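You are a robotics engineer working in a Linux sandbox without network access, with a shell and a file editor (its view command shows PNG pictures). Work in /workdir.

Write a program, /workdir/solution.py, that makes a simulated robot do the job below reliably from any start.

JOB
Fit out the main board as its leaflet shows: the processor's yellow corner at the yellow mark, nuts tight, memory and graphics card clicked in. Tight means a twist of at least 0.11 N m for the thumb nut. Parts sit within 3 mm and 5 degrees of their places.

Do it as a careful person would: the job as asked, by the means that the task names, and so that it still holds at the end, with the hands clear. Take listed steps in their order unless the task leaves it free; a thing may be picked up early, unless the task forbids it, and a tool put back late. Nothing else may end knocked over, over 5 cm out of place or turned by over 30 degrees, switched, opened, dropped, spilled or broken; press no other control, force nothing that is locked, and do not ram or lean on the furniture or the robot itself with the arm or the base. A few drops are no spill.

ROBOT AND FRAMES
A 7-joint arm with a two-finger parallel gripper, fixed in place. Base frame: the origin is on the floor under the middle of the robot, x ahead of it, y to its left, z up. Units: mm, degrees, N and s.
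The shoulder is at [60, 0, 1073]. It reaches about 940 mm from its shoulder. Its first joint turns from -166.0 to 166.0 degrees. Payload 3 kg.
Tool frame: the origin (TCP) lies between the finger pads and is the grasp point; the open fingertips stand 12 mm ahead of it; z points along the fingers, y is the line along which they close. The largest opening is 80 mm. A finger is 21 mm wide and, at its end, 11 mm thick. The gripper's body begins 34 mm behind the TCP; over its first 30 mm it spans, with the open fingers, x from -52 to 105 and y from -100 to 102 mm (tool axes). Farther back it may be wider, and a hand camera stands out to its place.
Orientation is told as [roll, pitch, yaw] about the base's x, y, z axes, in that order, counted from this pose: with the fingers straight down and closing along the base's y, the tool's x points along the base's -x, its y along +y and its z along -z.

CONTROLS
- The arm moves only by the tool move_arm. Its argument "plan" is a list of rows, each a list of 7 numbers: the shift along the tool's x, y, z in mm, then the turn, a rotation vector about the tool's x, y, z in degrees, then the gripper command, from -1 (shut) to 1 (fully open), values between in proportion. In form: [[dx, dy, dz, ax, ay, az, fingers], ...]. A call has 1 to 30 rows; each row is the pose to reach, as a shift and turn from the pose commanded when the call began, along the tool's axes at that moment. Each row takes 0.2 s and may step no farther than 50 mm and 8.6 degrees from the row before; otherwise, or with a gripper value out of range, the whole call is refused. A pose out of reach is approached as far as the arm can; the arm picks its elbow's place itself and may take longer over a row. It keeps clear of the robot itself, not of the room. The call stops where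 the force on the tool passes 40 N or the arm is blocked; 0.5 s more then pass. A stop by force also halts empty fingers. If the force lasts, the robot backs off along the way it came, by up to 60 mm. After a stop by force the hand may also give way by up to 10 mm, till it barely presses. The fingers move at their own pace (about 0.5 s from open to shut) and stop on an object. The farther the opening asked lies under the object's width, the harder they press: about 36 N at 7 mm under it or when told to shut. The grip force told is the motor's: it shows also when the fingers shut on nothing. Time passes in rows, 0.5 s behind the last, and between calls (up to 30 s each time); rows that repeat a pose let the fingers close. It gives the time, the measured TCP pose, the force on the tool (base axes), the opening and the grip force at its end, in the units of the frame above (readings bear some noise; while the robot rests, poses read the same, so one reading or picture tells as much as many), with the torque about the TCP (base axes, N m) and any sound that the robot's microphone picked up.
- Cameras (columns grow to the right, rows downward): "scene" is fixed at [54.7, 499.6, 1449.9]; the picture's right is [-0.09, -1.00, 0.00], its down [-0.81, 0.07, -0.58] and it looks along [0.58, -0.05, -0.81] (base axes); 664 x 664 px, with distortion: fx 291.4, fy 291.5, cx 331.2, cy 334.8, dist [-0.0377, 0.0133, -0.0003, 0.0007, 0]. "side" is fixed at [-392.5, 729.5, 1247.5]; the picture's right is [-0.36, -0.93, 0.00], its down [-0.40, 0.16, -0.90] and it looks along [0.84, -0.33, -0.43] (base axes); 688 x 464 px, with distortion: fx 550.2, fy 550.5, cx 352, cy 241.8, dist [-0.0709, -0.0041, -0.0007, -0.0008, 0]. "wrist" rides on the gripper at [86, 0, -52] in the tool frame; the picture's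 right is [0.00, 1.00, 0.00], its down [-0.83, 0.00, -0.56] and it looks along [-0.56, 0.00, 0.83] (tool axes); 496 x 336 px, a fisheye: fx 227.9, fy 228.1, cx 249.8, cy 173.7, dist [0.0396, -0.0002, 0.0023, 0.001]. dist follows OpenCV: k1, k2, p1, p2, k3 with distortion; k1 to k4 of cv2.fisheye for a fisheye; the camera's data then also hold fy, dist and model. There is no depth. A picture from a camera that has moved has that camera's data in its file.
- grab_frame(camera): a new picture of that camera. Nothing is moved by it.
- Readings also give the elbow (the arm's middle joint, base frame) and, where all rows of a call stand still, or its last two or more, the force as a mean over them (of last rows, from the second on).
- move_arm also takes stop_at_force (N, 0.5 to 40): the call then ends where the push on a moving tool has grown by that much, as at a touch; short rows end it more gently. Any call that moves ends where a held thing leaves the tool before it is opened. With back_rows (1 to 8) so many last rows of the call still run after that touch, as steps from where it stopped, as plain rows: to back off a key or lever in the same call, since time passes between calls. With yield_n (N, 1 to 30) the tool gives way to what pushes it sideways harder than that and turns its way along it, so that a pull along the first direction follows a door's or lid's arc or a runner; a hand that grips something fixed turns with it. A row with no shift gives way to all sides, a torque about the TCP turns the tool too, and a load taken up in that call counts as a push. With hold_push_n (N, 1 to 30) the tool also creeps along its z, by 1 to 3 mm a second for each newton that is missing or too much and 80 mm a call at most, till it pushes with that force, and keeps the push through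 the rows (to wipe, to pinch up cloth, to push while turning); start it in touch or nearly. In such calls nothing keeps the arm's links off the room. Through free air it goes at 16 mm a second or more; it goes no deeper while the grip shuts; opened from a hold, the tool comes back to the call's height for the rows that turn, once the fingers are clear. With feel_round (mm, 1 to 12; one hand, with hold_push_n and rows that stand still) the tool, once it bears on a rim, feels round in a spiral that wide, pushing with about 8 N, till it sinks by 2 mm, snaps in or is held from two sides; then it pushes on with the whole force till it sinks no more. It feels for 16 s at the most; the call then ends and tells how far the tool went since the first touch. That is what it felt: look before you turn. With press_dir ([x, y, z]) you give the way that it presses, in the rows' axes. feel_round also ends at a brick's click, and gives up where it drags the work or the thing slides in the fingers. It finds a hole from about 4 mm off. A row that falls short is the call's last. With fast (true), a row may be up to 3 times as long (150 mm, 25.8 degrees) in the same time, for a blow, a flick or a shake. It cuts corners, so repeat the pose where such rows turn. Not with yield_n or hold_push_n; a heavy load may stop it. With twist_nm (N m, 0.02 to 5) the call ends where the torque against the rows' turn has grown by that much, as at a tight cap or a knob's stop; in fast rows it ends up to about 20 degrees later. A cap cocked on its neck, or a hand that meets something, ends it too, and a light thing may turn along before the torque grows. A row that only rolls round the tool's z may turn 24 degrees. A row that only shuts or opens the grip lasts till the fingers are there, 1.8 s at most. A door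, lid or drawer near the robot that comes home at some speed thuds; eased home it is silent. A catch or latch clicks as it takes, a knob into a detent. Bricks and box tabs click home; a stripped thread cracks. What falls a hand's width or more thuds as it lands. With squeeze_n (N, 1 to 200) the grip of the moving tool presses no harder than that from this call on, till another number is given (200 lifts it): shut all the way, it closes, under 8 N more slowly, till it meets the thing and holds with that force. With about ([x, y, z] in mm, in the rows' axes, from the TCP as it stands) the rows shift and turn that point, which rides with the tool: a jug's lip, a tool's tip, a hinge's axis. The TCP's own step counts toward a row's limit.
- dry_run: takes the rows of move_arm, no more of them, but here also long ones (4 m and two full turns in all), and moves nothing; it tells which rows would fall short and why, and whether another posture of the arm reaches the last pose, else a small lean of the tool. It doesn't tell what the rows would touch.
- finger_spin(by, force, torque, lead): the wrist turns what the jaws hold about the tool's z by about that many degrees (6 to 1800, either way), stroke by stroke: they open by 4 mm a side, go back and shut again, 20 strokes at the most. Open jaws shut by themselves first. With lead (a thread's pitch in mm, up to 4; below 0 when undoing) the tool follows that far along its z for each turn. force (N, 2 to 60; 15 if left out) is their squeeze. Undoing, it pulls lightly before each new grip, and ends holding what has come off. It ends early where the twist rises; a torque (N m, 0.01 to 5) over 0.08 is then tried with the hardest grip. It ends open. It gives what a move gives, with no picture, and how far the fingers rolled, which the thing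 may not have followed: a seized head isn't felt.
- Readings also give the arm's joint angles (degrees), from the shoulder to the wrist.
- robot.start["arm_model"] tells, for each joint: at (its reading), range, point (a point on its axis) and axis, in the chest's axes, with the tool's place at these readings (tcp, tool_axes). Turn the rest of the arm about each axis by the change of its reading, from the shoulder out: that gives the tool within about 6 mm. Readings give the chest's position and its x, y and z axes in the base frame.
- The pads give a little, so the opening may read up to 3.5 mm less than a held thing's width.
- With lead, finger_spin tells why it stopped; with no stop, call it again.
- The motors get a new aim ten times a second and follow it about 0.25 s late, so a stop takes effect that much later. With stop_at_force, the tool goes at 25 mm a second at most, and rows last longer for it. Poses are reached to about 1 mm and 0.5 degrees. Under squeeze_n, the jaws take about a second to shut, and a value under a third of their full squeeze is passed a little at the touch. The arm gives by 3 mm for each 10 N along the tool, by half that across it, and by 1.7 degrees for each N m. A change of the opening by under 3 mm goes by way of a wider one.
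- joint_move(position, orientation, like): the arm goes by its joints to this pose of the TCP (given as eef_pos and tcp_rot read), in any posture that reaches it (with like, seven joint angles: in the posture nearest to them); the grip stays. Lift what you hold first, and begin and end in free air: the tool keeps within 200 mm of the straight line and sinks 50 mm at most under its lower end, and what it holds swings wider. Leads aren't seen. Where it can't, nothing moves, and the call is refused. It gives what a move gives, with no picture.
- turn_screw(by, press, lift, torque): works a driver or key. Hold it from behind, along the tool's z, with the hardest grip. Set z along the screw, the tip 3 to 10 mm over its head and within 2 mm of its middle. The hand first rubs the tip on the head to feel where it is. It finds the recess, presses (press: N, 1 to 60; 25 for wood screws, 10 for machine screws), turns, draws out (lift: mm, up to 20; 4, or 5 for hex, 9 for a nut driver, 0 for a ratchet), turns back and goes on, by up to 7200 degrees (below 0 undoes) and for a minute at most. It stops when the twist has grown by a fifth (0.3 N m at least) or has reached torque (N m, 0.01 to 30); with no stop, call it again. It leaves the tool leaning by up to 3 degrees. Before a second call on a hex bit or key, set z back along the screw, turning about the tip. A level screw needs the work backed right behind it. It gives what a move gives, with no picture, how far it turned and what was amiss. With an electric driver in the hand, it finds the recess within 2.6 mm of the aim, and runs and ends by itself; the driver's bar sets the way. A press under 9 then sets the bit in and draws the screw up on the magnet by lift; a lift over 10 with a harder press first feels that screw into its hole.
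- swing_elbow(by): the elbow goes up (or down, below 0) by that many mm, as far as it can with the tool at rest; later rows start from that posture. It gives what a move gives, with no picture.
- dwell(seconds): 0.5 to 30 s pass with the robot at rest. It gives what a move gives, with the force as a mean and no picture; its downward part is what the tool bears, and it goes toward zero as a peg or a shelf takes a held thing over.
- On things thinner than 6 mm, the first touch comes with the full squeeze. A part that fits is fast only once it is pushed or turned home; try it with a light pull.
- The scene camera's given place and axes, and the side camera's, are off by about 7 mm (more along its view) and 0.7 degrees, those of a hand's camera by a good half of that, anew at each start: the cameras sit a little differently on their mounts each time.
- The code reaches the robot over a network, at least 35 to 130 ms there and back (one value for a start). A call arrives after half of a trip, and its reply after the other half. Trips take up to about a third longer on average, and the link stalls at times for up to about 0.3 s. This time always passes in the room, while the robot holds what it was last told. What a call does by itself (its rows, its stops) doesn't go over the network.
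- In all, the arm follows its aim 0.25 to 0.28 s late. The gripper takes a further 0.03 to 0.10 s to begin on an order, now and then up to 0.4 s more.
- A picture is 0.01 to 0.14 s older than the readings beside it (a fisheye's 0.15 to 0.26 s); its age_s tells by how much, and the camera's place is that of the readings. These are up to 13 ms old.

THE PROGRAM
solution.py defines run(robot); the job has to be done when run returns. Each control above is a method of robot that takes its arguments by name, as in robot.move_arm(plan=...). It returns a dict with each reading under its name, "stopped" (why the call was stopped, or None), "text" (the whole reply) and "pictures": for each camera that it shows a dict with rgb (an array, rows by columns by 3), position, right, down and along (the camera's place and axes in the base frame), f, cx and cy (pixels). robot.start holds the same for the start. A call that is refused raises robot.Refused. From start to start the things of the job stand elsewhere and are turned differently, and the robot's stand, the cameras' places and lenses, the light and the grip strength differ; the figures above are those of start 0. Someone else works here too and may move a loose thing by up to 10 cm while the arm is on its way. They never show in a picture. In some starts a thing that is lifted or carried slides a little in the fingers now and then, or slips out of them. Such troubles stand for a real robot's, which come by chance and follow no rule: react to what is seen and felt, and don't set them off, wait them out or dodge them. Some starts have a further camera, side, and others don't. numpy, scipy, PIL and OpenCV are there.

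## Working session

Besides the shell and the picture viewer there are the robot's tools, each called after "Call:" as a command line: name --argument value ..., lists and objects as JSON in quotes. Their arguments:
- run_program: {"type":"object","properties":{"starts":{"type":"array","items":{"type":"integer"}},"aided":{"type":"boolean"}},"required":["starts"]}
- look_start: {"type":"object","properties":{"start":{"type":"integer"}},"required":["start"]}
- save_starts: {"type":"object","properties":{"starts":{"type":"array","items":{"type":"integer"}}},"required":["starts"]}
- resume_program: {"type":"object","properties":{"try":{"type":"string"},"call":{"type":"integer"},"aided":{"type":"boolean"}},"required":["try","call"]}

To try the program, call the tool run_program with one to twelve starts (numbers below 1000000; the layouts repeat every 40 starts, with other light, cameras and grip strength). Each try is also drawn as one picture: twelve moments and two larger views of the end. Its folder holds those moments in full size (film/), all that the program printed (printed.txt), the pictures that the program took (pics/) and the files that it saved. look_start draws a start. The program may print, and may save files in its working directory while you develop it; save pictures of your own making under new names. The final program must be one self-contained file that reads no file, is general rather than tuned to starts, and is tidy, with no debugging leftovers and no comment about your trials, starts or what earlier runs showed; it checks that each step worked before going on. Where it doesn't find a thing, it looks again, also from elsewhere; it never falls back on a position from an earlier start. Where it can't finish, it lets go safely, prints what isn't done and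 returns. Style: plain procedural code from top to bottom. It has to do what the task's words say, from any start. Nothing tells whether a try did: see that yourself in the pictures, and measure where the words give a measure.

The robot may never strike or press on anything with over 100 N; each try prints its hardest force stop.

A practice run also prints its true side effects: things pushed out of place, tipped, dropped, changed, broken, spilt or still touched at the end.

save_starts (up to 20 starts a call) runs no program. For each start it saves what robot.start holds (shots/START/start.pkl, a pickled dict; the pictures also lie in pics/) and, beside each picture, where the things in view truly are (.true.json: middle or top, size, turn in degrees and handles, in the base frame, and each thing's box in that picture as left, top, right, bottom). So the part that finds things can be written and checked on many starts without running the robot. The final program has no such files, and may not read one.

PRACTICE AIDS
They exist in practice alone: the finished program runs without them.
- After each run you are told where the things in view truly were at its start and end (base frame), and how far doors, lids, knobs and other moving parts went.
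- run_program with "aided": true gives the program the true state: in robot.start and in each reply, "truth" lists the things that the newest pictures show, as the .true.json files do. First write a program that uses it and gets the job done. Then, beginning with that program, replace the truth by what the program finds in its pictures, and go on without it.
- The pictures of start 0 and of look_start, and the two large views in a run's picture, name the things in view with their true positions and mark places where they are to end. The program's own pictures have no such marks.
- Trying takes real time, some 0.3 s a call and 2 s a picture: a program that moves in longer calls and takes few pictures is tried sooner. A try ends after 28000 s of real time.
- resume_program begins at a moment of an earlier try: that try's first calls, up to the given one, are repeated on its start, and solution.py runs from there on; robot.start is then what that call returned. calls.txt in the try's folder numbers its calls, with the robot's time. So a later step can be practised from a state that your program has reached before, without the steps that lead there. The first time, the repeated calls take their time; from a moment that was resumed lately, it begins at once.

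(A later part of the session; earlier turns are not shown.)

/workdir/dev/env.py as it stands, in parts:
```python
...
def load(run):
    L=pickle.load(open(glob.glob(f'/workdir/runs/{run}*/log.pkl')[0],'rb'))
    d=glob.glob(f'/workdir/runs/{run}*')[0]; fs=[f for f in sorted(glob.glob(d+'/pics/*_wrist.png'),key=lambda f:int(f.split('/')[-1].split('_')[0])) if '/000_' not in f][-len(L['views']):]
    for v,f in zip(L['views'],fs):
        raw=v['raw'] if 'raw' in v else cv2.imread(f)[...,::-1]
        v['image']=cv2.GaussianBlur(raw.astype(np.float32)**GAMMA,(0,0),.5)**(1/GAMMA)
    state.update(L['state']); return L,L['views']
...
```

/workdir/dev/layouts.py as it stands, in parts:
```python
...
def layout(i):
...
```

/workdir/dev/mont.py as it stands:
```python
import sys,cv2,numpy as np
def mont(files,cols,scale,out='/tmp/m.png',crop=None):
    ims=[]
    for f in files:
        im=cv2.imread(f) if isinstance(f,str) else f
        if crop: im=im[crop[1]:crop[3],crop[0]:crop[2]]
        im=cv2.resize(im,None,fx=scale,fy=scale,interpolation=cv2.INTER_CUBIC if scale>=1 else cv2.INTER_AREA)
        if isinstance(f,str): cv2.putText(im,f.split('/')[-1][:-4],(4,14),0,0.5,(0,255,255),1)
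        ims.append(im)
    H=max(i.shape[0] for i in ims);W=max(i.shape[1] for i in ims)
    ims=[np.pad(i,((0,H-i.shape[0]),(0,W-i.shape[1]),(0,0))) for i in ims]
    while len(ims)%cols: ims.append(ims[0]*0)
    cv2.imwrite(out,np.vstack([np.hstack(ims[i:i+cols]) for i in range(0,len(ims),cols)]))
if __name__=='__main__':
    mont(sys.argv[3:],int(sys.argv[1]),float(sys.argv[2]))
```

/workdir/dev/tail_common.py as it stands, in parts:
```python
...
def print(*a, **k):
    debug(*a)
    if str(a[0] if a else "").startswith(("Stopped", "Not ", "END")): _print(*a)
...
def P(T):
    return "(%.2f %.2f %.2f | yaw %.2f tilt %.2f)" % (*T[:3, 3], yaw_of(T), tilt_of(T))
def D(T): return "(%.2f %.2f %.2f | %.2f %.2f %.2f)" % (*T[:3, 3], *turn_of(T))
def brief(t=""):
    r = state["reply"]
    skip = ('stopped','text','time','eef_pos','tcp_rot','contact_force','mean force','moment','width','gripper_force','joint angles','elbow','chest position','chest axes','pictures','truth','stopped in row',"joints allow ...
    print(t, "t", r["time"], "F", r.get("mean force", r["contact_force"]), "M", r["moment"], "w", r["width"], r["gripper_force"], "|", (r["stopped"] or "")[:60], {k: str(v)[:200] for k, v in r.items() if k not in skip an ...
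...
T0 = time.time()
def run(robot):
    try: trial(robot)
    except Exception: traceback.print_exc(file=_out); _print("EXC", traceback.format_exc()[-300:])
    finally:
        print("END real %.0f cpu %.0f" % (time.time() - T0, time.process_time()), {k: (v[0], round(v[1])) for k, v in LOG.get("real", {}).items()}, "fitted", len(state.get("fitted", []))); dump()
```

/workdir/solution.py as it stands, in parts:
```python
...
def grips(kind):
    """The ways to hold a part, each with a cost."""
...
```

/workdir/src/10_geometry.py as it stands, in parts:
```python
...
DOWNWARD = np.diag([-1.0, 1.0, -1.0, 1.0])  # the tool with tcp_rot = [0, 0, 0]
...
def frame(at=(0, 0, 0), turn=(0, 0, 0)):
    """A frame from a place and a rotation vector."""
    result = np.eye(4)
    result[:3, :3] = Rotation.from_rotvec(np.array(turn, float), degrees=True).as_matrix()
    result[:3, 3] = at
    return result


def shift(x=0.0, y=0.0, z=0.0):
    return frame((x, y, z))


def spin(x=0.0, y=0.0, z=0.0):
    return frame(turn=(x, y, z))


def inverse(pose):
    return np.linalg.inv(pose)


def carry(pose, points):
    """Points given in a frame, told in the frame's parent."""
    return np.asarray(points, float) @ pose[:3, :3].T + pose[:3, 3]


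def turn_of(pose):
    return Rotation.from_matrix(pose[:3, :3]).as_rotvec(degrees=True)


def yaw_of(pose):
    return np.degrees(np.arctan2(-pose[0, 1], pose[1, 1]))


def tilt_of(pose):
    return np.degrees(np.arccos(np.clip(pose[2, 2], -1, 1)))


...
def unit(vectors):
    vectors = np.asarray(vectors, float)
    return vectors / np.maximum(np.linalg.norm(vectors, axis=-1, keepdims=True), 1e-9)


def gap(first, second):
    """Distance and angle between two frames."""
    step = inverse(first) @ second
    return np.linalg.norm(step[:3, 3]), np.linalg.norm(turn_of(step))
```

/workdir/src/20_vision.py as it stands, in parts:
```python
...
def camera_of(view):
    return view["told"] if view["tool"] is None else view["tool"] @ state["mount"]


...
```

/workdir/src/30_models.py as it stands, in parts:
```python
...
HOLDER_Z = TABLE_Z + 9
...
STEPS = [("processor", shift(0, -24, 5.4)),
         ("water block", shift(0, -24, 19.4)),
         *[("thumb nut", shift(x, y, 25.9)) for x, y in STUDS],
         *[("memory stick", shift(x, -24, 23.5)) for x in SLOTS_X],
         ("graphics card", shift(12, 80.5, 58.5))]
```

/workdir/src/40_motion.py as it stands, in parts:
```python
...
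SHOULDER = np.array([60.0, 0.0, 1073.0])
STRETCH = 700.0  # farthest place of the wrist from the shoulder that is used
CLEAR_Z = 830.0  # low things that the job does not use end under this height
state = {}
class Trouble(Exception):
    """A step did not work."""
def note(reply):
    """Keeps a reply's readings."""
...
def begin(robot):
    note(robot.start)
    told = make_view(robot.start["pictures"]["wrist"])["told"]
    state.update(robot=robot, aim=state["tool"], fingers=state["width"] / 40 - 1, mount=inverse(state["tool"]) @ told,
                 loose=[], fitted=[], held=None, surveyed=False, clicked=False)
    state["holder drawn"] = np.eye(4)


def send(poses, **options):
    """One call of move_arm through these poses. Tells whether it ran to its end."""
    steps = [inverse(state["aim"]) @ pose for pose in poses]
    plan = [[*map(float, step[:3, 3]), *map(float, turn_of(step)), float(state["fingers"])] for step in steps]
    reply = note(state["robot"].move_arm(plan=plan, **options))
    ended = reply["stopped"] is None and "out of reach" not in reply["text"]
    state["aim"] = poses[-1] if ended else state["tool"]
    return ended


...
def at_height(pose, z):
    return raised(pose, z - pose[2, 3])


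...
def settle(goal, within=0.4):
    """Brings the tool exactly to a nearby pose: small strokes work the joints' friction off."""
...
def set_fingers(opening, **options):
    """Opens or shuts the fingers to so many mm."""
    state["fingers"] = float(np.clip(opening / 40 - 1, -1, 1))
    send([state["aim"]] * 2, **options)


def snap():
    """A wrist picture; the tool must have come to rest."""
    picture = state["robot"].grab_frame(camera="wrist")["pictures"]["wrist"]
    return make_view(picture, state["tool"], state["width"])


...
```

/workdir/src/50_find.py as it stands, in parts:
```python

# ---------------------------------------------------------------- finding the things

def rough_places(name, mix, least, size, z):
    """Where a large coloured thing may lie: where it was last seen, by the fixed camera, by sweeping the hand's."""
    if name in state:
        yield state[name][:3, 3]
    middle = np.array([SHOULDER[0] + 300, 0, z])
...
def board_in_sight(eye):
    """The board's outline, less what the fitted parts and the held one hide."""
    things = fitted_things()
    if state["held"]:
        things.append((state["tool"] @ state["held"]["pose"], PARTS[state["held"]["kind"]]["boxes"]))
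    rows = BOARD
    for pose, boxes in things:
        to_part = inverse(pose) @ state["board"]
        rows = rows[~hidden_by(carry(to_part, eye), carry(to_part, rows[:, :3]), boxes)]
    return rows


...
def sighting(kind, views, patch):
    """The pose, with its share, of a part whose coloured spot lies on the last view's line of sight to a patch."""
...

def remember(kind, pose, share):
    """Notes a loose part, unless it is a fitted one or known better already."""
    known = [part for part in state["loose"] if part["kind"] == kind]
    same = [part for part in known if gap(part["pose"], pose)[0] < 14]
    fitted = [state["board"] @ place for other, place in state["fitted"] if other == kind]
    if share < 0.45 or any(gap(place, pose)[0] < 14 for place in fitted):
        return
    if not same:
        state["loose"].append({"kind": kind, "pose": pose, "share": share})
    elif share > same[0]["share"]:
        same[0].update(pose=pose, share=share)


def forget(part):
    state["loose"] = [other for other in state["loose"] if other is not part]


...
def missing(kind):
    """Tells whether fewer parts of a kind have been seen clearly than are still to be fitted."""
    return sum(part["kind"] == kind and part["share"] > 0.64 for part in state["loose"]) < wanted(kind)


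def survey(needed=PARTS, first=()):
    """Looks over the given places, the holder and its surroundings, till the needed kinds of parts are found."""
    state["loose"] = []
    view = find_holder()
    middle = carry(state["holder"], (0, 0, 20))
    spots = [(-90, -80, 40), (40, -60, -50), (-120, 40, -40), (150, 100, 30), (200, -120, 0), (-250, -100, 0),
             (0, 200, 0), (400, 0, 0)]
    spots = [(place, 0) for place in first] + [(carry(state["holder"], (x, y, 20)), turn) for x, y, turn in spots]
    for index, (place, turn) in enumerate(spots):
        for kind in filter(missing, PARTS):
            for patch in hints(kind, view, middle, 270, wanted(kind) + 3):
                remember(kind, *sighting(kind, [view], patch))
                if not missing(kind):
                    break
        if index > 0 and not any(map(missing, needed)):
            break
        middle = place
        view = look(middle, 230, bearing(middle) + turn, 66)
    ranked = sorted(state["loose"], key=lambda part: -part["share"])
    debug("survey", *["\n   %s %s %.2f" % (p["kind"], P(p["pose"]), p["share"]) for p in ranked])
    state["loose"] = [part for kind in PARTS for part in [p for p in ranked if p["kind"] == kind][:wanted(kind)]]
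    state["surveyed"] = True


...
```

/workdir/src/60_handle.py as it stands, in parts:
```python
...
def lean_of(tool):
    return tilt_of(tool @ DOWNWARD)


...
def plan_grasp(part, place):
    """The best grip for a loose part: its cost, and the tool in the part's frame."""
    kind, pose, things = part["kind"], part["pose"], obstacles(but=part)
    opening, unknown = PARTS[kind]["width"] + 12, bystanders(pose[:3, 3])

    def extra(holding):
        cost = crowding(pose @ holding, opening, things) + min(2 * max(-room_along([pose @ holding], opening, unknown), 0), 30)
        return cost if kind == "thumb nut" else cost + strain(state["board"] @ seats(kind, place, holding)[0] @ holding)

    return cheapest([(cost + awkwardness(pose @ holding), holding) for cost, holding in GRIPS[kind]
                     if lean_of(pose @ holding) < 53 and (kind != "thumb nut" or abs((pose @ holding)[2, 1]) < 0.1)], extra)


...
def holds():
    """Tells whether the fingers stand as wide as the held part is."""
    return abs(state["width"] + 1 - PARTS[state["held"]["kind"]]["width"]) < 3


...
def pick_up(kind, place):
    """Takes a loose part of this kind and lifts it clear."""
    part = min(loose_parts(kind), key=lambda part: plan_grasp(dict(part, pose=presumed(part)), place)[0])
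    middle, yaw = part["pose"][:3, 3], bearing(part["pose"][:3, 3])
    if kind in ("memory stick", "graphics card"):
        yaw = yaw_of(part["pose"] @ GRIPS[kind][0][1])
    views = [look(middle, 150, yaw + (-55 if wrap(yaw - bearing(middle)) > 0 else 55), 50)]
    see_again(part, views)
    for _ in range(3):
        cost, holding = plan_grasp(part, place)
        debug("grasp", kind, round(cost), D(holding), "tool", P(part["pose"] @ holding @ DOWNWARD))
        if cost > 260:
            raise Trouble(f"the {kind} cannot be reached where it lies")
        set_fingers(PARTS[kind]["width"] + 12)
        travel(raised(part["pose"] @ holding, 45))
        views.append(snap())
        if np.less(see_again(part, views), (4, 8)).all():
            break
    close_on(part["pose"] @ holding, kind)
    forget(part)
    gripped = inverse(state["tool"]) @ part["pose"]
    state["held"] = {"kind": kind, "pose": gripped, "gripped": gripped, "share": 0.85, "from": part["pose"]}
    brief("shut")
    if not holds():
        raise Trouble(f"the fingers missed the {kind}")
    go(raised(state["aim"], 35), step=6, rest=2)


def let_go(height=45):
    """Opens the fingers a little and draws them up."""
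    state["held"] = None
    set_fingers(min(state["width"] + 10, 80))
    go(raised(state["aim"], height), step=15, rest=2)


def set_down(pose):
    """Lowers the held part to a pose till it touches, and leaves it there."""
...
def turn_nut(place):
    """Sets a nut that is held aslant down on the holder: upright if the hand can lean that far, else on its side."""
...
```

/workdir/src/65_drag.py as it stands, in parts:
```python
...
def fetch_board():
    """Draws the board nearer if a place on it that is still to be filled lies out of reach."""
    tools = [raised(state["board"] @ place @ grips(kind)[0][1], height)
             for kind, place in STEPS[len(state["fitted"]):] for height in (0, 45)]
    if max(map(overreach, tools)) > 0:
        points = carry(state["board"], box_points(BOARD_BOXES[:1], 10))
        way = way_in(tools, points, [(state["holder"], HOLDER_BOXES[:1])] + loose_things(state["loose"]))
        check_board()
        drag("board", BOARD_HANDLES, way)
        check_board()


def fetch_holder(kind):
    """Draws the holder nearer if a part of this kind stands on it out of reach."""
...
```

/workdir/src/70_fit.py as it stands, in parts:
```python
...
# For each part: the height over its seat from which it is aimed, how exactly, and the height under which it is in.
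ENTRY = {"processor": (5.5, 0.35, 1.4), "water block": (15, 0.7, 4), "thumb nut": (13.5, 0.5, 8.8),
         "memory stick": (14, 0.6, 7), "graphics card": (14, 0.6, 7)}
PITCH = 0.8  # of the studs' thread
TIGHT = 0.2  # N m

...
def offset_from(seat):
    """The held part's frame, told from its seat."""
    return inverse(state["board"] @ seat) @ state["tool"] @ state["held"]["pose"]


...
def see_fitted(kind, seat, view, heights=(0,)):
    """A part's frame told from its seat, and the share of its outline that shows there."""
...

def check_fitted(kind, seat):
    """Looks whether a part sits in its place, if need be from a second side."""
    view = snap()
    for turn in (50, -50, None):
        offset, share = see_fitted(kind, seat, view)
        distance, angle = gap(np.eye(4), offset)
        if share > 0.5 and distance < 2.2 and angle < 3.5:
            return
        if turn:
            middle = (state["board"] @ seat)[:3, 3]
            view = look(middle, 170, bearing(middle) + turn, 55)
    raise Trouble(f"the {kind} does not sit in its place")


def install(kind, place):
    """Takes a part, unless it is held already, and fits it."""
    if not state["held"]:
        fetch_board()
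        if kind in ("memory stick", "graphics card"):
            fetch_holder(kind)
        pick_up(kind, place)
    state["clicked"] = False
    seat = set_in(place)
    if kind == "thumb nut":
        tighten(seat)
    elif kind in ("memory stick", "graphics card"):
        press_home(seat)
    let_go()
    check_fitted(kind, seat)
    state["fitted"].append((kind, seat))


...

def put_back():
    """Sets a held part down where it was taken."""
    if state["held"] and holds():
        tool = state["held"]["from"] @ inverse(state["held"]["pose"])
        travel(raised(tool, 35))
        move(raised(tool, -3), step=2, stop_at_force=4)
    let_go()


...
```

```bash
cd /workdir && ls runs | tail -8; cat dev/t_torque.py; grep -v '^  #\|^held\|^board\|^aim' runs/018_start0/log.txt | cut -c1-260 | head -120; ls runs/018_start0; cat dev/env.py
```

```text
013_start33
014_start33
015_start33
016_start33
017_start33
018_start0
018_start11
018_start26
_tighten=tighten
def nut_yaw(seat):
    c=(state["board"]@seat)[:3,3]
    for cam in ("wrist","scene"):
        for t in state["robot"].grab_frame(camera=cam).get("truth",[]):
            if t["name"]=="thumb nut" and np.linalg.norm(np.array(t["centre"])-c)<8: return t
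def tighten(seat):
    global TIGHT
    if len(state["fitted"])!=2 or "truth" not in state["robot"].start: return _tighten(seat)
    TIGHT=0.09; _tighten(seat); print("TQ",nut_yaw(seat))
    for tq in (0.12,0.16,0.2,0.25,0.3,0.4,0.6):
        settle(frame(carry(state["board"] @ seat, (0, 0, 17.3)), (0, 0, yaw_of(state["tool"]))) @ DOWNWARD, 0.6)
        note(state["robot"].finger_spin(by=300, lead=PITCH, force=20, torque=tq))
        state["aim"], state["fingers"] = state["tool"], state["width"] / 40 - 1
        brief("TQ %.2f yaw %s"%(tq,(nut_yaw(seat) or {}).get("yaw"))); see_fitted("thumb nut", seat, snap())
    print(state["reply"]["text"])
    TIGHT=0.2
calibrated (537.49 374.82 767.13 | yaw 55.34 tilt 0.00) [ 84.61  -4.76 -54.  ]
holder (377.42 618.63 749.00 | yaw -45.07 tilt 0.00) 0.55
survey 
   graphics card (460.00 701.39 805.49 | yaw -45.00 tilt 0.88) 0.88 
   water block (438.94 598.38 765.46 | yaw 123.27 tilt 7.23) 0.83 
   memory stick (303.99 684.60 769.43 | yaw -44.78 tilt 0.01) 0.81 
   thumb nut (124.90 628.76 747.96 | yaw 61.79 tilt 90.02) 0.80 
   processor (334.63 490.19 759.58 | yaw -44.64 tilt 0.04) 0.79 
   memory stick (339.24 648.96 769.52 | yaw -45.04 tilt 0.01) 0.79 
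   thumb nut (249.07 600.62 761.98 | yaw 0.00 tilt 0.01) 0.66 
   thumb nut (219.55 519.72 753.02 | yaw -180.00 tilt 179.98) 0.66 
   thumb nut (247.16 476.63 752.99 | yaw 0.00 tilt 0.01) 0.65
===== processor
see processor (334.79 489.31 761.28 | yaw -45.11 tilt 0.33) [0.84]
grasp processor 1 (0.00 0.00 10.50 | 127.28 -127.28 -0.00)
see processor (334.54 489.82 760.26 | yaw -44.99 tilt 0.88) [0.84]
shut t 52.2 F [-0.07, -0.1, 0.3] M [-0.01, -0.02, 0.01] w 38.9 36.0 |  
slid? 0.65 0.69
down (0.14 -0.24 0.98 | 0.12 -0.03 -0.01) t 95.1 F [-1.0, 0.0, -0.7] M [-0.02, 0.06, 0.09] w 38.9 36.0 | stopped in row 6: the force on the tool changed by as much a 
fitted? processor (0.15 -0.24 0.57 | 0.07 -0.04 -0.15) 0.82
===== water block
see water block (422.49 624.73 764.41 | yaw 127.03 tilt 7.51) [0.09, 0.14, 0.78]
grasp water block 6 (0.00 3.11 12.34 | 119.27 119.27 -15.70)
see water block (422.36 624.89 764.16 | yaw 127.16 tilt 7.69) [0.8]
shut t 116.2 F [0.19, -0.06, 0.26] M [0.07, 0.02, 0.03] w 49.4 36.3 |  
down (0.36 0.34 0.40 | 0.09 -0.04 0.27) t 130.3 F [0.8, 0.2, -2.3] M [-0.01, 0.0, -0.01] w 49.4 35.9 | stopped in row 15: the force on the tool changed by as much  
fitted? water block (0.22 0.28 0.08 | -0.16 0.01 0.05) 0.86
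===== thumb nut
see thumb nut (246.26 475.92 752.96 | yaw 0.00 tilt 0.02) [0.53, 0.5, 0.5]
grasp thumb nut 0 (0.00 0.00 18.00 | 127.28 -127.28 -0.00)
see thumb nut (246.92 475.57 752.83 | yaw 0.00 tilt 0.01) [0.55, 0.51, 0.51]
shut t 160.4 F [-0.11, -0.06, -0.05] M [0.03, -0.01, 0.0] w 13.7 35.8 |  
down (0.34 -0.08 4.40 | -0.00 0.00 -0.14) t 178.1 F [-0.4, -0.3, -0.4] M [-0.01, -0.03, 0.01] w 13.7 35.7 | stopped in row 10: the force on the tool changed by as much  
spin 1080 (0.59 0.13 20.20 | -0.68 0.71 -80.44) t 249.6 F [-0.06, -0.06, -0.1] M [0.0, 0.01, 0.01] w 24.9 0.1 |  {'fingers rolled': '1070.0', 'strokes': '7'}
fitted? thumb nut (-0.14 -0.43 2.14 | 0.01 -0.04 0.00) 0.83
spin 1080 (0.26 -0.07 17.71 | -1.07 -0.09 -80.91) t 321.1 F [-0.45, -0.25, -0.04] M [0.0, -0.02, 0.0] w 24.9 0.1 |  {'fingers rolled': '1080.0', 'strokes': '7'}
fitted? thumb nut (-0.20 -0.37 0.18 | -0.14 0.14 0.00) 0.8
spin 439 (0.33 0.73 17.93 | -0.04 -0.30 74.98) t 344.1 F [-0.1, 0.07, 0.11] M [0.01, 0.01, -0.01] w 24.9 0.0 | the twist at the wrist rose to the torque asked for {'fingers rolled': '11.0', 'strokes': '2'}
fitted? thumb nut (-0.22 -0.58 0.64 | 0.12 -0.01 -0.00) 0.8
TQ {'name': 'thumb nut', 'centre': [567.0, 307.0, 794.0], 'size': [16.0, 16.0, 26.0], 'yaw': -115.0, 'tilt': 0, 'foot_top_z': [781.0, 807.0]}
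TQ 0.12 yaw -123.0 t 357.8 F [-0.11, 0.05, -0.19] M [0.0, 0.0, -0.01] w 24.9 0.0 | the twist at the wrist rose to the torque asked for {'fingers rolled': '1.0', 'strokes': '2'}
fitted? thumb nut (0.02 -0.09 0.27 | 0.07 0.15 0.00) 0.82
TQ 0.16 yaw -126.0 t 393.5 F [-0.13, 0.11, 0.01] M [-0.02, 0.0, 0.0] w 24.3 0.1 | the twist at the wrist rose to the torque asked for {'fingers rolled': '176.0', 'strokes': '5'}
fitted? thumb nut (-0.12 -0.09 0.14 | 0.07 0.06 -0.00) 0.81
TQ 0.20 yaw -127.0 t 425.2 F [-0.12, 0.0, -0.07] M [0.0, -0.04, 0.01] w 24.6 0.1 |  {'fingers rolled': '300.0', 'strokes': '3'}
fitted? thumb nut (-0.06 -0.17 0.09 | 0.00 -0.04 0.00) 0.91
TQ 0.25 yaw -129.0 t 457.8 F [0.0, 0.13, -0.18] M [0.02, -0.04, 0.0] w 24.6 0.0 |  {'fingers rolled': '300.0', 'strokes': '3'}
fitted? thumb nut (-0.19 -0.05 0.30 | 0.16 0.08 -0.00) 0.87
TQ 0.30 yaw -130.0 t 488.0 F [-0.31, -0.18, -0.07] M [0.01, 0.0, 0.03] w 24.6 0.1 |  {'fingers rolled': '300.0', 'strokes': '3'}
fitted? thumb nut (-0.16 -0.11 0.17 | 0.02 0.02 -0.00) 0.83
TQ 0.40 yaw -131.0 t 509.7 F [0.01, -0.17, 0.43] M [0.02, -0.02, -0.01] w 24.2 0.0 |  {'fingers rolled': '300.0', 'strokes': '3'}
fitted? thumb nut (-0.02 -0.21 0.02 | 0.01 -0.14 0.00) 0.87
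TQ 0.60 yaw -132.0 t 543.7 F [-0.01, 0.41, -0.17] M [-0.01, 0.01, 0.01] w 23.6 0.1 |  {'fingers rolled': '300.0', 'strokes': '3'}
fitted? thumb nut (-0.23 -0.06 0.38 | 0.08 0.11 -0.00) 0.89
time: 543.7
eef_pos: [566.1, 305.8, 809.4]
tcp_rot: [0.0, 0.3, -20.6]
contact_force: [0.5, 0.0, 0.1]
mean force: [-0.01, 0.41, -0.17]
moment: [-0.01, 0.01, 0.01]
width: 23.6
gripper_force: 0.1
joint angles: [33.0, 31.0, -1.8, 117.6, 2.2, 31.6, 50.1]
elbow: [259.0, 125.6, 1299.3]
chest position: [0.2, 0.1, 1072.9]
chest axes: [[1.0, 0.0, 0.0], [0.0, 1.0, 0.0], [0.0, 0.0, 1.0]]
fingers rolled: 300.0
strokes: 3
fitted? thumb nut (0.01 0.00 -0.29 | 0.01 0.01 0.00) 0.76
===== thumb nut
see thumb nut (248.74 600.63 761.95 | yaw 0.00 tilt 0.00) [0.72, 0.69, 0.69]
grasp thumb nut 0 (0.00 0.00 18.00 | 127.28 -127.28 -0.00)
see thumb nut (248.92 600.71 761.81 | yaw 0.01 tilt 0.00) [0.74, 0.71, 0.71]
shut t 570.0 F [0.05, 0.19, 0.07] M [0.01, 0.02, 0.01] w 14.4 36.1 |  
down (-0.18 -0.26 4.46 | -0.00 0.14 0.08) t 589.6 F [0.5, 0.7, 0.1] M [0.01, 0.01, -0.03] w 14.4 36.3 | stopped in row 9: the force on the tool changed by as much a 
spin 1080 (-0.60 0.15 19.99 | 0.01 -0.53 -71.13) t 657.2 F [-0.11, -0.18, 0.04] M [0.02, 0.02, 0.0] w 24.7 0.0 |  {'fingers rolled': '1060.0', 'strokes': '7'}
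fitted? thumb nut (0.16 -0.04 2.21 | 0.06 -0.14 0.00) 0.92
spin 1080 (0.48 -0.17 18.58 | -0.48 0.61 -71.95) t 732.1 F [-0.15, 0.32, 0.23] M [-0.01, -0.02, 0.01] w 24.4 0.0 |  {'fingers rolled': '1080.0', 'strokes': '7'}
fitted? thumb nut (0.31 -0.20 0.10 | 0.03 -0.35 0.00) 0.9
spin 403 (-0.21 -0.36 16.39 | -0.37 0.39 64.70) t 781.6 F [-0.11, -0.11, -0.05] M [-0.01, 0.01, 0.01] w 23.8 0.0 |  {'fingers rolled': '403.0', 'strokes': '4'}
fitted? thumb nut (0.25 0.05 0.01 | 0.01 0.05 0.00) 0.83
spin 365 (0.41 0.39 17.49 | 0.21 -0.36 58.98) t 823.0 F [0.03, 0.04, -0.11] M [0.03, -0.01, 0.01] w 24.6 0.0 |  {'fingers rolled': '366.0', 'strokes': '4'}
fitted? thumb nut (0.15 -0.00 0.05 | 0.01 -0.03 0.00) 0.88
spin 381 (0.27 0.27 17.47 | 0.01 -0.10 13.46) t 858.6 F [0.03, -0.08, 0.02] M [0.01, 0.01, 0.01] w 24.6 0.2 | the twist at the wrist rose to the torque asked for {'fingers rolled': '220.0', 'strokes': '4'}
fitted? thumb nut (0.46 -0.22 0.18 | -0.01 -0.02 0.00) 0.83
fitted? thumb nut (0.41 -0.28 -0.24 | -0.04 -0.17 0.00) 0.82
===== thumb nut
see thumb nut (129.09 626.97 752.96 | yaw 0.00 tilt 0.03) [0.14, 0.61, 0.61]
grasp thumb nut 0 (0.00 0.00 18.00 | 142.80 -109.58 0.00)
see thumb nut (128.96 626.72 752.78 | yaw 0.01 tilt 0.11) [0.69, 0.66, 0.66]
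shut t 884.0 F [0.13, -0.13, -0.16] M [0.02, 0.02, -0.02] w 14.5 35.7 |  
down (0.22 1.10 8.07 | 0.12 -0.04 0.06) t 902.1 F [-0.7, -0.1, 0.3] M [-0.04, 0.0, 0.01] w 14.5 35.6 | stopped in row 7: the force on the tool changed by as much a 
spin 1080 (0.45 0.09 23.62 | -0.47 0.75 -45.34) t 969.1 F [-0.15, -0.05, -0.07] M [-0.01, 0.0, -0.01] w 24.9 0.0 |  {'fingers rolled': '1050.0', 'strokes': '7'}
fitted? thumb nut (-0.44 -0.14 2.43 | -0.01 -0.03 0.00) 0.85
spin 1080 (-0.63 -0.16 18.45 | 0.20 0.47 -46.23) t 1041.5 F [0.23, -0.2, 0.13] M [0.02, -0.01, 0.02] w 24.9 0.1 |  {'fingers rolled': '1080.0', 'strokes': '7'}
fitted? thumb nut (-0.40 -0.08 0.38 | 0.00 0.09 0.00) 0.8
spin 529 (-0.23 -0.49 17.77 | 0.09 0.61 -35.52) t 1090.9 F [0.21, 0.02, -0.09] M [-0.01, -0.02, -0.01] w 24.9 0.0 |  {'fingers rolled': '530.0', 'strokes': '4'}
fitted? thumb nut (0.01 -0.11 0.09 | -0.07 0.10 0.00) 0.85
spin 399 (-0.12 0.08 16.17 | -0.09 0.07 105.26) t 1132.2 F [-0.05, 0.06, -0.06] M [0.02, -0.02, -0.04] w 24.9 0.0 |  {'fingers rolled': '399.0', 'strokes': '4'}
fitted? thumb nut (0.09 -0.02 0.19 | -0.10 -0.17 0.00) 0.89
spin 444 (-0.17 -0.12 17.15 | 0.35 -0.29 99.43) t 1165.0 F [0.2, -0.17, -0.09] M [-0.04, 0.0, -0.01] w 24.5 0.2 | the twist at the wrist rose to the torque asked for {'fingers rolled': '182.0', 'strokes': '4'}
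fitted? thumb nut (0.17 -0.30 0.31 | -0.01 -0.16 0.00) 0.87
fitted? thumb nut (0.11 -0.05 -0.30 | -0.03 -0.11 0.00) 0.78
===== thumb nut
see thumb nut (226.15 521.14 752.97 | yaw 0.00 tilt 0.02) [0.33, 0.52, 0.52]
grasp thumb nut 0 (0.00 0.00 18.00 | 127.28 -127.28 -0.00)
see thumb nut (226.05 521.20 752.85 | yaw -0.00 tilt 0.05) [0.64, 0.6, 0.61]
shut t 1197.2 F [-0.19, -0.06, -0.12] M [0.0, 0.0, 0.02] w 14.4 36.1 |  
down (-0.03 -0.25 4.78 | 0.12 -0.09 -0.10) t 1212.5 F [0.3, -1.0, 0.9] M [-0.02, -0.02, -0.02] w 14.4 36.4 | stopped in row 9: the force on the tool changed by as much a 
spin 1080 (0.08 0.32 20.39 | 0.06 1.00 -71.10) t 1275.5 F [-0.08, 0.14, -0.04] M [-0.01, -0.06, -0.02] w 24.9 0.1 |  {'fingers rolled': '1060.0', 'strokes': '7'}
fitted? thumb nut (0.02 -0.07 2.28 | 0.09 0.05 0.00) 0.83
spin 1080 (0.12 -0.09 18.18 | -0.20 0.81 -71.99) t 1346.9 F [-0.12, -0.01, -0.02] M [-0.01, 0.0, -0.01] w 24.9 0.1 |  {'fingers rolled': '1080.0', 'strokes': '7'}
fitted? thumb nut (0.35 -0.25 -0.01 | -0.06 -0.13 0.00) 0.85
spin 353 (0.12 -0.08 16.96 | -0.36 0.13 72.40) t 1387.2 F [0.2, 0.09, -0.05] M [-0.06, 0.03, 0.03] w 24.2 0.2 | the twist at the wrist rose to the torque asked for {'fingers rolled': '205.0', 'strokes': '4'}
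fitted? thumb nut (0.13 0.06 0.16 | 0.06 0.07 0.00) 0.83
fitted? thumb nut (0.11 0.08 -0.14 | 0.02 -0.09 0.00) 0.83
===== memory stick
see memory stick (339.15 648.17 769.57 | yaw -45.02 tilt 0.02) [0.83]
grasp memory stick 1 (0.00 0.00 17.00 | 127.28 -127.28 -0.00)
see memory stick (339.00 648.82 768.96 | yaw -45.05 tilt 0.07) [0.78]
calls.txt
film
film.png
log.pkl
log.txt
pics
printed.txt
solution.py
import sys,pickle,time,glob,warnings; sys.path.insert(0,'/workdir/dev'); warnings.simplefilter('ignore')
for f in sorted(glob.glob('/workdir/src/*.py')): exec(compile(open(f).read(),f,'exec'))
from mont import mont
debug=brief=print
def D(T): return '(%.2f %.2f %.2f | %.2f %.2f %.2f)' % (*T[:3, 3], *turn_of(T))
state.update(loose=[],fitted=[],held=None)
from lib import grid
np.set_printoptions(suppress=True,precision=2,linewidth=200)
def load(run):
    L=pickle.load(open(glob.glob(f'/workdir/runs/{run}*/log.pkl')[0],'rb'))
    d=glob.glob(f'/workdir/runs/{run}*')[0]; fs=[f for f in sorted(glob.glob(d+'/pics/*_wrist.png'),key=lambda f:int(f.split('/')[-1].split('_')[0])) if '/000_' not in f][-len(L['views']):]
    for v,f in zip(L['views'],fs):
        raw=v['raw'] if 'raw' in v else cv2.imread(f)[...,::-1]
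        v['image']=cv2.GaussianBlur(raw.astype(np.float32)**GAMMA,(0,0),.5)**(1/GAMMA)
    state.update(L['state']); return L,L['views']
def P(T): return "(%.2f %.2f %.2f | yaw %.2f tilt %.2f)" % (*T[:3, 3], yaw_of(T), tilt_of(T))
def gam(im): return (255*(np.clip(im,0,255)/255)**0.75*1.1).clip(0,255).astype(np.uint8)[...,::-1].copy()
def ortho(vs,T,hx,hy,res,step=10):
    X,Y=np.meshgrid(np.arange(-hx,hx+1e-6,res),np.arange(hy,-hy-1e-6,-res))
    Q=carry(T,np.stack([X,Y,0*X],-1))
    A=np.array([np.where(in_sight(v,Q)[...,None],colours_at(v,project(v,Q)),np.nan) for v in vs])
    return grid(gam(np.nan_to_num(np.nanmedian(A,axis=0))),hx,hy,res,step)
def overlay(v,items,scale=3,pad=25,full=False):
    im=cv2.resize(gam(v['image']),None,fx=scale,fy=scale,interpolation=cv2.INTER_CUBIC); allp=[]
    for o,T in items:
        eye=carry(inverse(T),camera_of(v)[:3,3]); r=o(eye) if callable(o) else o
        r=r[(unit(eye-r[:,:3])*r[:,9:12]).sum(1)>.12]; r=r[in_sight(v,carry(T,r[:,:3]))]
        u=(project(v,carry(T,r[:,:3]))+.5)*scale-.5; allp.append(u)
        for q in u: cv2.circle(im,tuple(int(round(x*8)) for x in q),9,(255,0,255),-1,cv2.LINE_AA,3)
    u=np.vstack(allp) if allp else []
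    if len(u) and not full:
        a=np.maximum(u.min(0)-pad*scale,0).astype(int); b=(u.max(0)+pad*scale).astype(int); im=im[a[1]:b[1],a[0]:b[0]]
    return im
def refine(build,par,T,vs,slack,reach=(4,3,2,2,2),fixed=(),pslack=2.0,quiet=False):
    """joint fit of shape parameters (dict) and pose"""
    from scipy.optimize import least_squares
    keys=[k for k in par if k not in fixed]; fr=np.flatnonzero(slack)
    for rr in reach:
        ms=[];eyes=[]
        for v in vs:
            eye=carry(inverse(T),camera_of(v)[:3,3]); o=build(par); o=o(eye) if callable(o) else o
            ms.append(match_edges(v,np.c_[o,np.arange(len(o))],T,rr)); eyes.append(eye)
        w=np.concatenate([m['weight'] for m in ms]); n0=[len(o)]
        def f(x):
            d=np.zeros(6); d[fr]=x[:len(fr)]; p=dict(par); p.update({k:par[k]+x[len(fr)+i] for i,k in enumerate(keys)})
            o=build(p); mm=[dict(m,rows=(o(e) if callable(o) else o)[m['rows'][:,15].astype(int)]) for m,e in zip(ms,eyes)]
            return misses(vs,mm,T@frame(d[:3],d[3:]),state['mount']),p,T@frame(d[:3],d[3:])
        n=len(fr)+len(keys); r=f(np.zeros(n))[0]
        def col(e):
            try: return (f(e*.002)[0]-r)/.002
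            except IndexError: return -(f(-e*.002)[0]-r)/.002
        J=np.array([col(e) for e in np.eye(n)]).T; s=np.zeros(n)
        for sc in rr*np.array([.6,.4,.25,.2,.2]):
            t=w/(1+((r+J@s)/sc)**2)**2; H=J.T@(J*t[:,None])+np.diag(np.r_[1/np.array(slack,float)[fr]**2,np.full(len(keys),pslack**-2)]); s=-np.linalg.solve(H,J.T@(t*r))
        par={**par,**{k:par[k]+s[len(fr)+i] for i,k in enumerate(keys)}}; d=np.zeros(6); d[fr]=s[:len(fr)]; T=T@frame(d[:3],d[3:])
    sd=np.sqrt(np.diag(np.linalg.inv(H)))*.5; e=r+J@s
    if not quiet: print(P(T),'share %.2f'%np.mean(w*np.exp(-.5*(e/.7)**2)),' '.join(f'{k}={par[k]:.2f}({sd[len(fr)+i]:.2f})' for i,k in enumerate(keys)))
    return par,T
def big(v,p,r=70,s=4):
    u=project(v,np.array([p]))[0].astype(int); im=np.pad(gam(v['image']),((3*r,3*r),(3*r,3*r),(0,0))); u+=2*r
    return cv2.resize(im[u[1]:u[1]+2*r,u[0]:u[0]+2*r],None,fx=s,fy=s,interpolation=cv2.INTER_CUBIC)

def at(v): state.update(mount=v['mount'],board=v['board'],holder=v.get('holder'),held=v.get('held'),fitted=v.get('fitted',[]),tool=v['tool']); return v
```

```bash
cd /workdir && python3 - <<'EOF'
import re
def sub(path, old, new, count=1):
    s=open(path).read(); assert old in s, (path, old); open(path,'w').write(s.replace(old,new) if count==0 else s.replace(old,new,count))
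sub('src/40_motion.py','''    state.update(robot=robot, aim=state["tool"], fingers=state["width"] / 40 - 1, mount=inverse(state["tool"]) @ told,
                 loose=[], fitted=[], held=None, surveyed=False, clicked=False)''','''    state.update(robot=robot, aim=state["tool"], opening=state["width"], mount=inverse(state["tool"]) @ told,
                 loose=[], fitted=[], met=[], held=None, surveyed=False, clicked=False)''')
sub('src/40_motion.py','''    plan = [[*map(float, step[:3, 3]), *map(float, turn_of(step)), float(state["fingers"])] for step in steps]''',
'''    fingers = float(np.clip(state["opening"] / 40 - 1, -1, 1))
    plan = [[*map(float, step[:3, 3]), *map(float, turn_of(step)), fingers] for step in steps]''')
sub('src/40_motion.py','''    state["fingers"] = float(np.clip(opening / 40 - 1, -1, 1))
''','''    state["opening"] = opening
''')
sub('src/40_motion.py','STRETCH = 700.0','STRETCH = 704.0')
sub('src/65_drag.py','grips(kind)','GRIPS[kind]',0)
sub('src/30_models.py','shift(x, -24, 23.5)','shift(x, -24, 22.9)')
sub('src/60_handle.py','''plan_grasp(dict(part, pose=presumed(part)), place)[0])''','''plan_grasp(part, place)[0] + 300 * (part["share"] < SURE))''')
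sub('src/60_handle.py','set_fingers(min(state["width"] + 10, 80))','set_fingers(state["width"] + 10)')
sub('src/70_fit.py','set_fingers(min(state["width"] + 10, 80))','set_fingers(state["width"] + 10)')
sub('src/50_find.py','''def remember(kind, pose, share):
    """Notes a loose part, unless it is a fitted one or known better already."""
    known = [part for part in state["loose"] if part["kind"] == kind]
    same = [part for part in known if gap(part["pose"], pose)[0] < 14]
    fitted = [state["board"] @ place for other, place in state["fitted"] if other == kind]
    if share < 0.45 or any(gap(place, pose)[0] < 14 for place in fitted):
        return
''','''def remember(kind, view, patch):
    """Notes the loose part that shows at a patch, unless it is a fitted one or known better already."""
    pose, share = sighting(kind, [view], patch)
    eye = camera_of(view)[:3, 3]
    same = [part for part in state["loose"] if part["kind"] == kind and gap(part["pose"], pose)[0] < 14]
    fitted = [(state["board"] @ place)[:3, 3] for other, place in state["fitted"] if other == kind]
    if share < 0.45 or any(np.linalg.norm(np.cross(place - eye, unit(pose[:3, 3] - eye))) < 14 for place in fitted):
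        return
''')
sub('src/50_find.py','remember(kind, *sighting(kind, [view], patch))','remember(kind, view, patch)')
sub('src/50_find.py','part["share"] > 0.64','part["share"] > SURE')
sub('src/50_find.py','''finding the things

''','''finding the things

SURE = 0.63  # a part counts as clearly seen if this share of its outline shows


''')
s=open('src/70_fit.py').read()
a=s.index('def tighten(seat):'); b=s.index('def check_fitted')
s=s[:a]+'''def spin_nut(seat, height, **options):
    """One run of finger_spin on a nut so high over its seat. Tells whether the twist rose to the torque asked."""
    set_fingers(24)
    tips = carry(state["board"] @ seat, (0, 0, 17.3 + max(height, 0)))
    settle(frame(tips, (0, 0, yaw_of(state["tool"]))) @ DOWNWARD, 0.6)
    reply = note(state["robot"].finger_spin(lead=PITCH, **options))
    state.update(aim=state["tool"], opening=state["width"])
    brief("spin %s " % options + D(inverse(state["board"] @ seat) @ state["tool"] @ DOWNWARD))
    return "twist" in (reply["stopped"] or "")


def nut_height(seat):
    """How high the nut under the hand stands over its seat."""
    offset, share = see_fitted("thumb nut", seat, snap(), (0, 2, 4, 6))
    if share < 0.45 or np.linalg.norm(offset[:2, 3]) > 3:
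        raise Trouble("the thumb nut is not on its stud")
    return offset[2, 3]


def tighten(seat):
    """Spins the nut down its stud, draws it up with the hardest grip, and tests it with the wanted torque."""
    height = offset_from(seat)[2, 3]
    state["held"] = None
    for _ in range(6):
        seated = spin_nut(seat, height, by=float(np.clip(360 * (height + 0.8) / PITCH, 300, 1440)), force=20, torque=0.08)
        height = nut_height(seat)
        if seated and height < 1.2:
            break
    for _ in range(3):
        spin_nut(seat, 0, by=400, force=60, torque=2 * TIGHT)
        if spin_nut(seat, 0, by=60, force=60, torque=TIGHT) and nut_height(seat) < 1.2:
            return
    raise Trouble("the thumb nut does not get tight")


'''+s[b:]
s=s.replace('TIGHT = 0.2  # N m','TIGHT = 0.125  # N m').replace('"thumb nut": (13.5, 0.5, 8.8)','"thumb nut": (13.5, 0.5, 6.2)')
s=s.replace('''def install(kind, place):
    """Takes a part, unless it is held already, and fits it."""
    if not state["held"]:
        fetch_board()
        if kind in ("memory stick", "graphics card"):
            fetch_holder(kind)
        pick_up(kind, place)
''','''def take(kind, place):
    """Gets a part into the hand; a nut is set down and taken anew till it is held straight."""
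    for _ in range(6):
        if not state["held"]:
            fetch_board()
            if kind in ("memory stick", "graphics card"):
                fetch_holder(kind)
            pick_up(kind, place)
        if kind != "thumb nut" or lean_of(inverse(state["held"]["pose"])) < 5:
            return
        turn_nut(place)
    raise Trouble("the thumb nut could not be stood upright")


def install(kind, place):
    """Takes a part and fits it."""
    take(kind, place)
''')
a=s.index('def put_back():'); b=s.index('def run(robot)')
s=s[:a]+s[b:]
s=s.replace('''        if state["held"]:
            put_back()
''','''        if state["held"] and holds():
            set_down(state["held"]["from"])
''')
open('src/70_fit.py','w').write(s)
EOF
grep -n 'fingers"\]' src/*.py; ./build.sh dev/tail_common.py; cat dev/layouts.py; python3 tab.py | head -50 | cut -c1-220
```

```text
exec(open('/workdir/dev/env.py').read())
import json
def layout(i):
    th={}
    for c in ('scene','wrist','side'):
        for x in json.load(open(f'/workdir/shots/{i}/pics/000_{c}.true.json'))['things']: th[(x['name'],tuple(x['centre']))]=x
    T={}
    for (n,c),x in th.items(): T.setdefault(n,[]).append(shift(*c)@spin(z=x['yaw']))
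    M=T['processor'][0]@shift(-59.5,120,-11)
    return T,M
0 ['scene', 'wrist', 'side'] eef [436.4, 212.2, 1060.1] [0.0, 0.0, 0.0] sh [0.2, 0.1, 1072.9] cam [  54.7  499.6 1449.9] 291.4 227.9
   B (537,375,765|55,t0) P (334,490,760|-45,t0) W (438,598,766|124,t8) G (459,701,805|-45,t0) M (304,684,769|-45,t2) (339,648,769|-45,t2)
   N (249,601,762|-124,t0) (129,627,753|-144,t0) (226,521,753|-116,t0) (247,476,753|-78,t0)
1 ['scene', 'wrist', 'side'] eef [217.4, 369.8, 1088.9] [0.0, 0.0, 0.0] sh [-0.1, 0.0, 1073.0] cam [  53.5  648.3 1449.5] 352.7 227.9
   B (525,299,765|-58,t0) P (306,414,760|-46,t0) W (383,448,762|44,t4) G (362,563,789|47,t58) M (281,607,769|-46,t2) (315,572,769|-46,t6)
   N (55,562,753|110,t0) (92,538,753|-68,t0) (238,374,753|-33,t0) (212,401,753|25,t180)
2 ['scene', 'wrist', 'side'] eef [413.3, 142.5, 1060.7] [0.0, 0.0, 0.0] sh [0.0, -0.0, 1073.1] cam [  54.7  646.4 1291. ] 315.9 227.9
   B (664,430,765|144,t0) P (449,531,760|-46,t0) W (525,624,767|-46,t0) G (579,739,805|-46,t0) M (423,725,769|-46,t2) (457,688,769|-46,t2)
   N (379,639,762|49,t0) (264,662,753|49,t0) (427,615,762|-71,t0) (362,509,753|-120,t180)
3 ['scene', 'wrist', 'side'] eef [347.6, 414.5, 1070.8] [0.0, 0.0, 0.0] sh [0.2, 0.0, 1073.0] cam [  54.6  499.7 1289.8] 252.9 227.9
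   B (525,453,765|113,t0) P (228,525,760|-45,t0) W (322,605,766|-87,t9) G (353,737,805|-45,t0) M (198,719,769|-45,t2) (233,684,769|-45,t2)
   N (164,779,753|-48,t0) (76,667,753|-36,t0) (150,549,762|-167,t0) (186,556,762|-45,t0)
4 ['scene', 'wrist', 'side'] eef [282.0, 404.2, 1053.9] [0.0, 0.0, 0.0] sh [-0.0, -0.0, 1073.0] cam [ 222.5  646.4 1289.8] 316.5 227.9
   B (629,423,765|6,t0) P (341,491,760|-48,t0) W (453,588,766|143,t9) G (477,695,805|-48,t0) M (321,685,769|-48,t2) (354,648,769|-48,t2)
   N (172,535,753|28,t0) (220,616,762|-131,t0) (329,571,762|178,t0) (264,464,753|-165,t0)
5 ['scene', 'wrist', 'side'] eef [455.0, 298.5, 1044.4] [0.0, 0.0, 0.0] sh [0.2, -0.0, 1072.9] cam [  53.9  648.  1449.7] 317.5 227.9
   B (580,494,765|53,t0) P (293,569,760|-45,t0) W (405,617,762|150,t3) G (418,780,805|-45,t0) M (262,763,769|-45,t2) (297,728,769|-45,t2)
   N (148,677,762|105,t0) (183,774,753|-31,t0) (292,641,762|-23,t0) (218,594,762|140,t0)
6 ['scene', 'wrist', 'side'] eef [-13.4, 375.1, 1071.7] [0.0, 0.0, 0.0] sh [0.2, 0.0, 1073.0] cam [ 398.   646.7 1449.4] 285.5 227.9
   B (627,443,765|43,t0) P (280,549,760|-49,t0) W (433,573,758|141,t10) G (421,750,805|-49,t0) M (265,744,769|-49,t2) (297,706,769|-49,t2)
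   N (185,624,762|128,t0) (195,527,753|-157,t0) (260,629,762|-141,t0) (304,649,762|160,t0)
7 ['scene', 'wrist', 'side'] eef [169.7, 439.7, 1095.3] [0.0, 0.0, 0.0] sh [0.2, -0.0, 1073.1] cam [ 222.2  646.2 1447.3] 305.9 227.9
   B (666,351,765|-72,t0) P (417,462,760|-41,t0) W (525,535,762|136,t4) G (528,681,805|-41,t0) M (374,653,769|-41,t2) (411,620,769|-41,t2)
   N (215,570,753|-94,t0) (242,646,753|-27,t0) (328,540,762|-176,t0) (379,531,762|-119,t0)
8 ['scene', 'wrist', 'side'] eef [503.8, 240.9, 1016.7] [0.0, 0.0, 0.0] sh [0.2, 0.1, 1072.8] cam [ 225.4  646.  1291.7] 317.1 227.9
   B (734,-28,765|91,t0) P (613,189,760|-92,t0) W (733,200,767|-92,t0) G (852,242,805|-92,t0) M (734,343,769|-92,t2) (732,293,769|-92,t2)
   N (708,412,753|-90,t0) (590,293,762|167,t0) (610,251,762|134,t0) (663,261,762|-54,t0)
9 ['scene', 'wrist', 'side'] eef [506.8, 232.1, 1008.3] [0.0, 0.0, 0.0] sh [0.1, 0.1, 1073.0] cam [  54.4  500.3 1289.7] 269.7 227.9
   B (511,386,765|-67,t0) P (220,485,760|-46,t0) W (338,563,764|-57,t8) G (348,694,805|-46,t0) M (193,679,769|-46,t2) (227,643,769|-46,t2)
   N (88,566,762|-154,t0) (46,589,753|-176,t0) (139,553,762|115,t0) (178,517,762|-46,t0)
10 ['scene', 'wrist', 'side'] eef [210.1, 334.4, 1083.6] [0.0, 0.0, 0.0] sh [0.1, -0.1, 1073.0] cam [  54.5  648.  1450. ] 307.3 227.9
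   B (706,397,765|-35,t0) P (422,448,760|-44,t0) W (521,528,766|147,t9) G (544,661,805|-44,t0) M (389,642,769|-44,t2) (425,607,769|-44,t2)
   N (236,571,753|126,t0) (248,525,753|-43,t0) (354,547,762|-143,t0) (366,484,762|-54,t0)
11 ['scene', 'wrist', 'side'] eef [418.6, -245.5, 994.9] [0.0, 0.0, 0.0] sh [-0.1, -0.2, 1073.2] cam [ 223.4  643.9 1292.3] 310.6 227.9
   B (687,-174,765|-95,t0) P (533,60,760|-90,t0) W (637,22,762|81,t3) G (771,121,805|-90,t0) M (648,219,769|-90,t2) (648,169,769|-90,t2)
   N (566,270,753|117,t0) (502,280,753|-8,t0) (547,137,762|177,t0) (478,106,753|52,t0)
12 ['scene', 'wrist', 'side'] eef [390.7, 400.7, 1048.1] [0.0, 0.0, 0.0] sh [-0.1, -0.1, 1072.8] cam [  55.8  649.9 1290.8] 291.0 227.9
   B (678,387,765|-48,t0) P (441,455,760|-45,t0) W (499,549,767|121,t0) G (565,666,805|-45,t0) M (410,648,769|-45,t2) (445,613,769|-45,t2)
   N (225,601,753|-19,t0) (281,624,753|43,t0) (345,673,753|171,t0) (415,520,762|-160,t0)
13 ['scene', 'wrist', 'side'] eef [488.9, 243.5, 1030.0] [0.0, 0.0, 0.0] sh [0.0, 0.1, 1073.1] cam [  52.1  646.  1449.7] 308.2 227.9
   B (675,378,765|-150,t0) P (393,531,760|-48,t0) W (531,554,759|43,t12) G (530,734,805|-48,t0) M (373,726,769|-48,t2) (407,689,769|-48,t2)
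   N (253,554,753|-102,t0) (294,594,762|-132,t0) (334,467,753|143,t0) (402,610,762|-142,t0)
14 ['scene', 'wrist', 'side'] eef [434.3, 216.2, 1049.3] [0.0, 0.0, 0.0] sh [0.1, -0.2, 1073.1] cam [  55.2  647.9 1450.7] 313.5 227.9
   B (587,380,765|-105,t0) P (321,479,760|-46,t0) W (441,555,764|119,t7) G (457,679,805|-46,t0) M (292,673,769|-46,t2) (327,637,769|-46,t2)
   N (184,511,753|-145,t0) (258,575,762|-1,t0) (248,419,753|-112,t0) (297,563,762|-114,t0)
15 ['scene', 'wrist', 'side'] eef [156.4, 497.4, 995.3] [0.0, 0.0, 0.0] sh [-0.1, -0.1, 1072.8] cam [ 220.9  646.3 1289.3] 259.2 227.9
   B (703,359,765|-78,t0) P (471,459,760|-44,t0) W (543,556,767|-44,t0) G (592,672,805|-44,t0) M (437,652,769|-44,t2) (472,617,769|-44,t2)
   N (408,543,762|-124,t0) (321,498,753|-174,t180) (410,493,762|84,t0) (378,447,753|13,t0)
16 ['scene', 'wrist', 'side'] eef [271.3, 305.8, 993.8] [0.0, 0.0, 0.0] sh [-0.1, 0.2, 1073.0] cam [  54.1  647.3 1290.1] 333.0 227.9
   B (717,459,765|-119,t0) P (444,517,760|-43,t0) W (550,619,766|137,t10) G (560,734,805|-43,t0) M (405,709,769|-43,t2) (442,676,769|-43,t2)
```

```bash
cd /workdir && cat > /tmp/tn.py <<'EOF'
exec(open('/workdir/dev/layouts.py').read())
import json
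def tilts(i):
    out={}
    for c in ('scene','wrist','side'):
        for x in json.load(open(f'/workdir/shots/{i}/pics/000_{c}.true.json'))['things']:
            if x['name']=='thumb nut': out[tuple(x['centre'])]=x
    return list(out.values())
def set_down(pose):
    global last; last=pose
for i in map(int,sys.argv[1:]):
    T,M=layout(i)
    state.update(board=T['main board'][0]@shift(z=2),holder=M,met=[],held=None,fitted=[],loose=[])
    for k in ('memory stick','graphics card'):
        state['loose']+=[dict(kind=k,pose=p@spin(z=0),share=1) for p in T[k]]
    nuts=[dict(kind='thumb nut',share=1,pose=shift(*x['centre'])@spin(z=x['yaw'])@spin(x=x['tilt'])) for x in tilts(i)]
    state['loose']+=nuts
    print('== layout',i)
    for n in nuts:
        t=time.time()
        for r in range(5):
            state['held']=None
            c,h=plan_grasp(n,STEPS[2][1])
            if r==0 and c<10: break
            print(' nut',P(n['pose']),'r %.0f'%np.hypot(*(n['pose'][:2,3]-SHOULDER[:2])),'cost %.0f'%c,'lean in nut %.0f'%lean_of(h),'tool',P(n['pose']@h@DOWNWARD), 'pitch %.0f'%np.degrees(np.arcsin((n['pose']@h)[2,0])),'t %.1f'%(time.time()-t))
            if lean_of(h)<5: break
            forget(n); state['held']=dict(kind='thumb nut',pose=inverse(h))
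            turn_nut(STEPS[2][1]); 
            p=last
            if tilt_of(p)<20: p=frame(p[:3,3])
            else: p=at_height(frame(p[:3,3],(0,0,np.degrees(np.arctan2(p[1,2],p[0,2]))))@spin(y=90),HOLDER_Z+8)
            n=dict(kind='thumb nut',share=1,pose=p); state['loose'].append(n)
        forget(n)
EOF
python3 /tmp/tn.py 2 15 16 38 1 26 35 22 3 5
```

```text
== layout 2
 nut (362.00 509.00 753.00 | yaw 60.00 tilt 180.00) r 592 cost 122 lean in nut 160 tool (361.03 505.37 756.34 | yaw 75.00 tilt 20.00) pitch -20 t 0.4Traceback (most recent call last):
  File "/tmp/tn.py", line 28, in <module>
    turn_nut(STEPS[2][1]);
    ~~~~~~~~^^^^^^^^^^^^^
  File "/workdir/src/60_handle.py", line 193, in turn_nut
    spots = [(*PEDESTAL, 9), (45, 0, 6)] * upright + [(x, y, 0) for x in (15, 90) for y in (-75, -50)]
            ~~~~~~~~~~~~~~~~~~~~~~~~~~~~~^~~~~~~~~
TypeError: can't multiply sequence by non-int of type 'numpy.bool'
```

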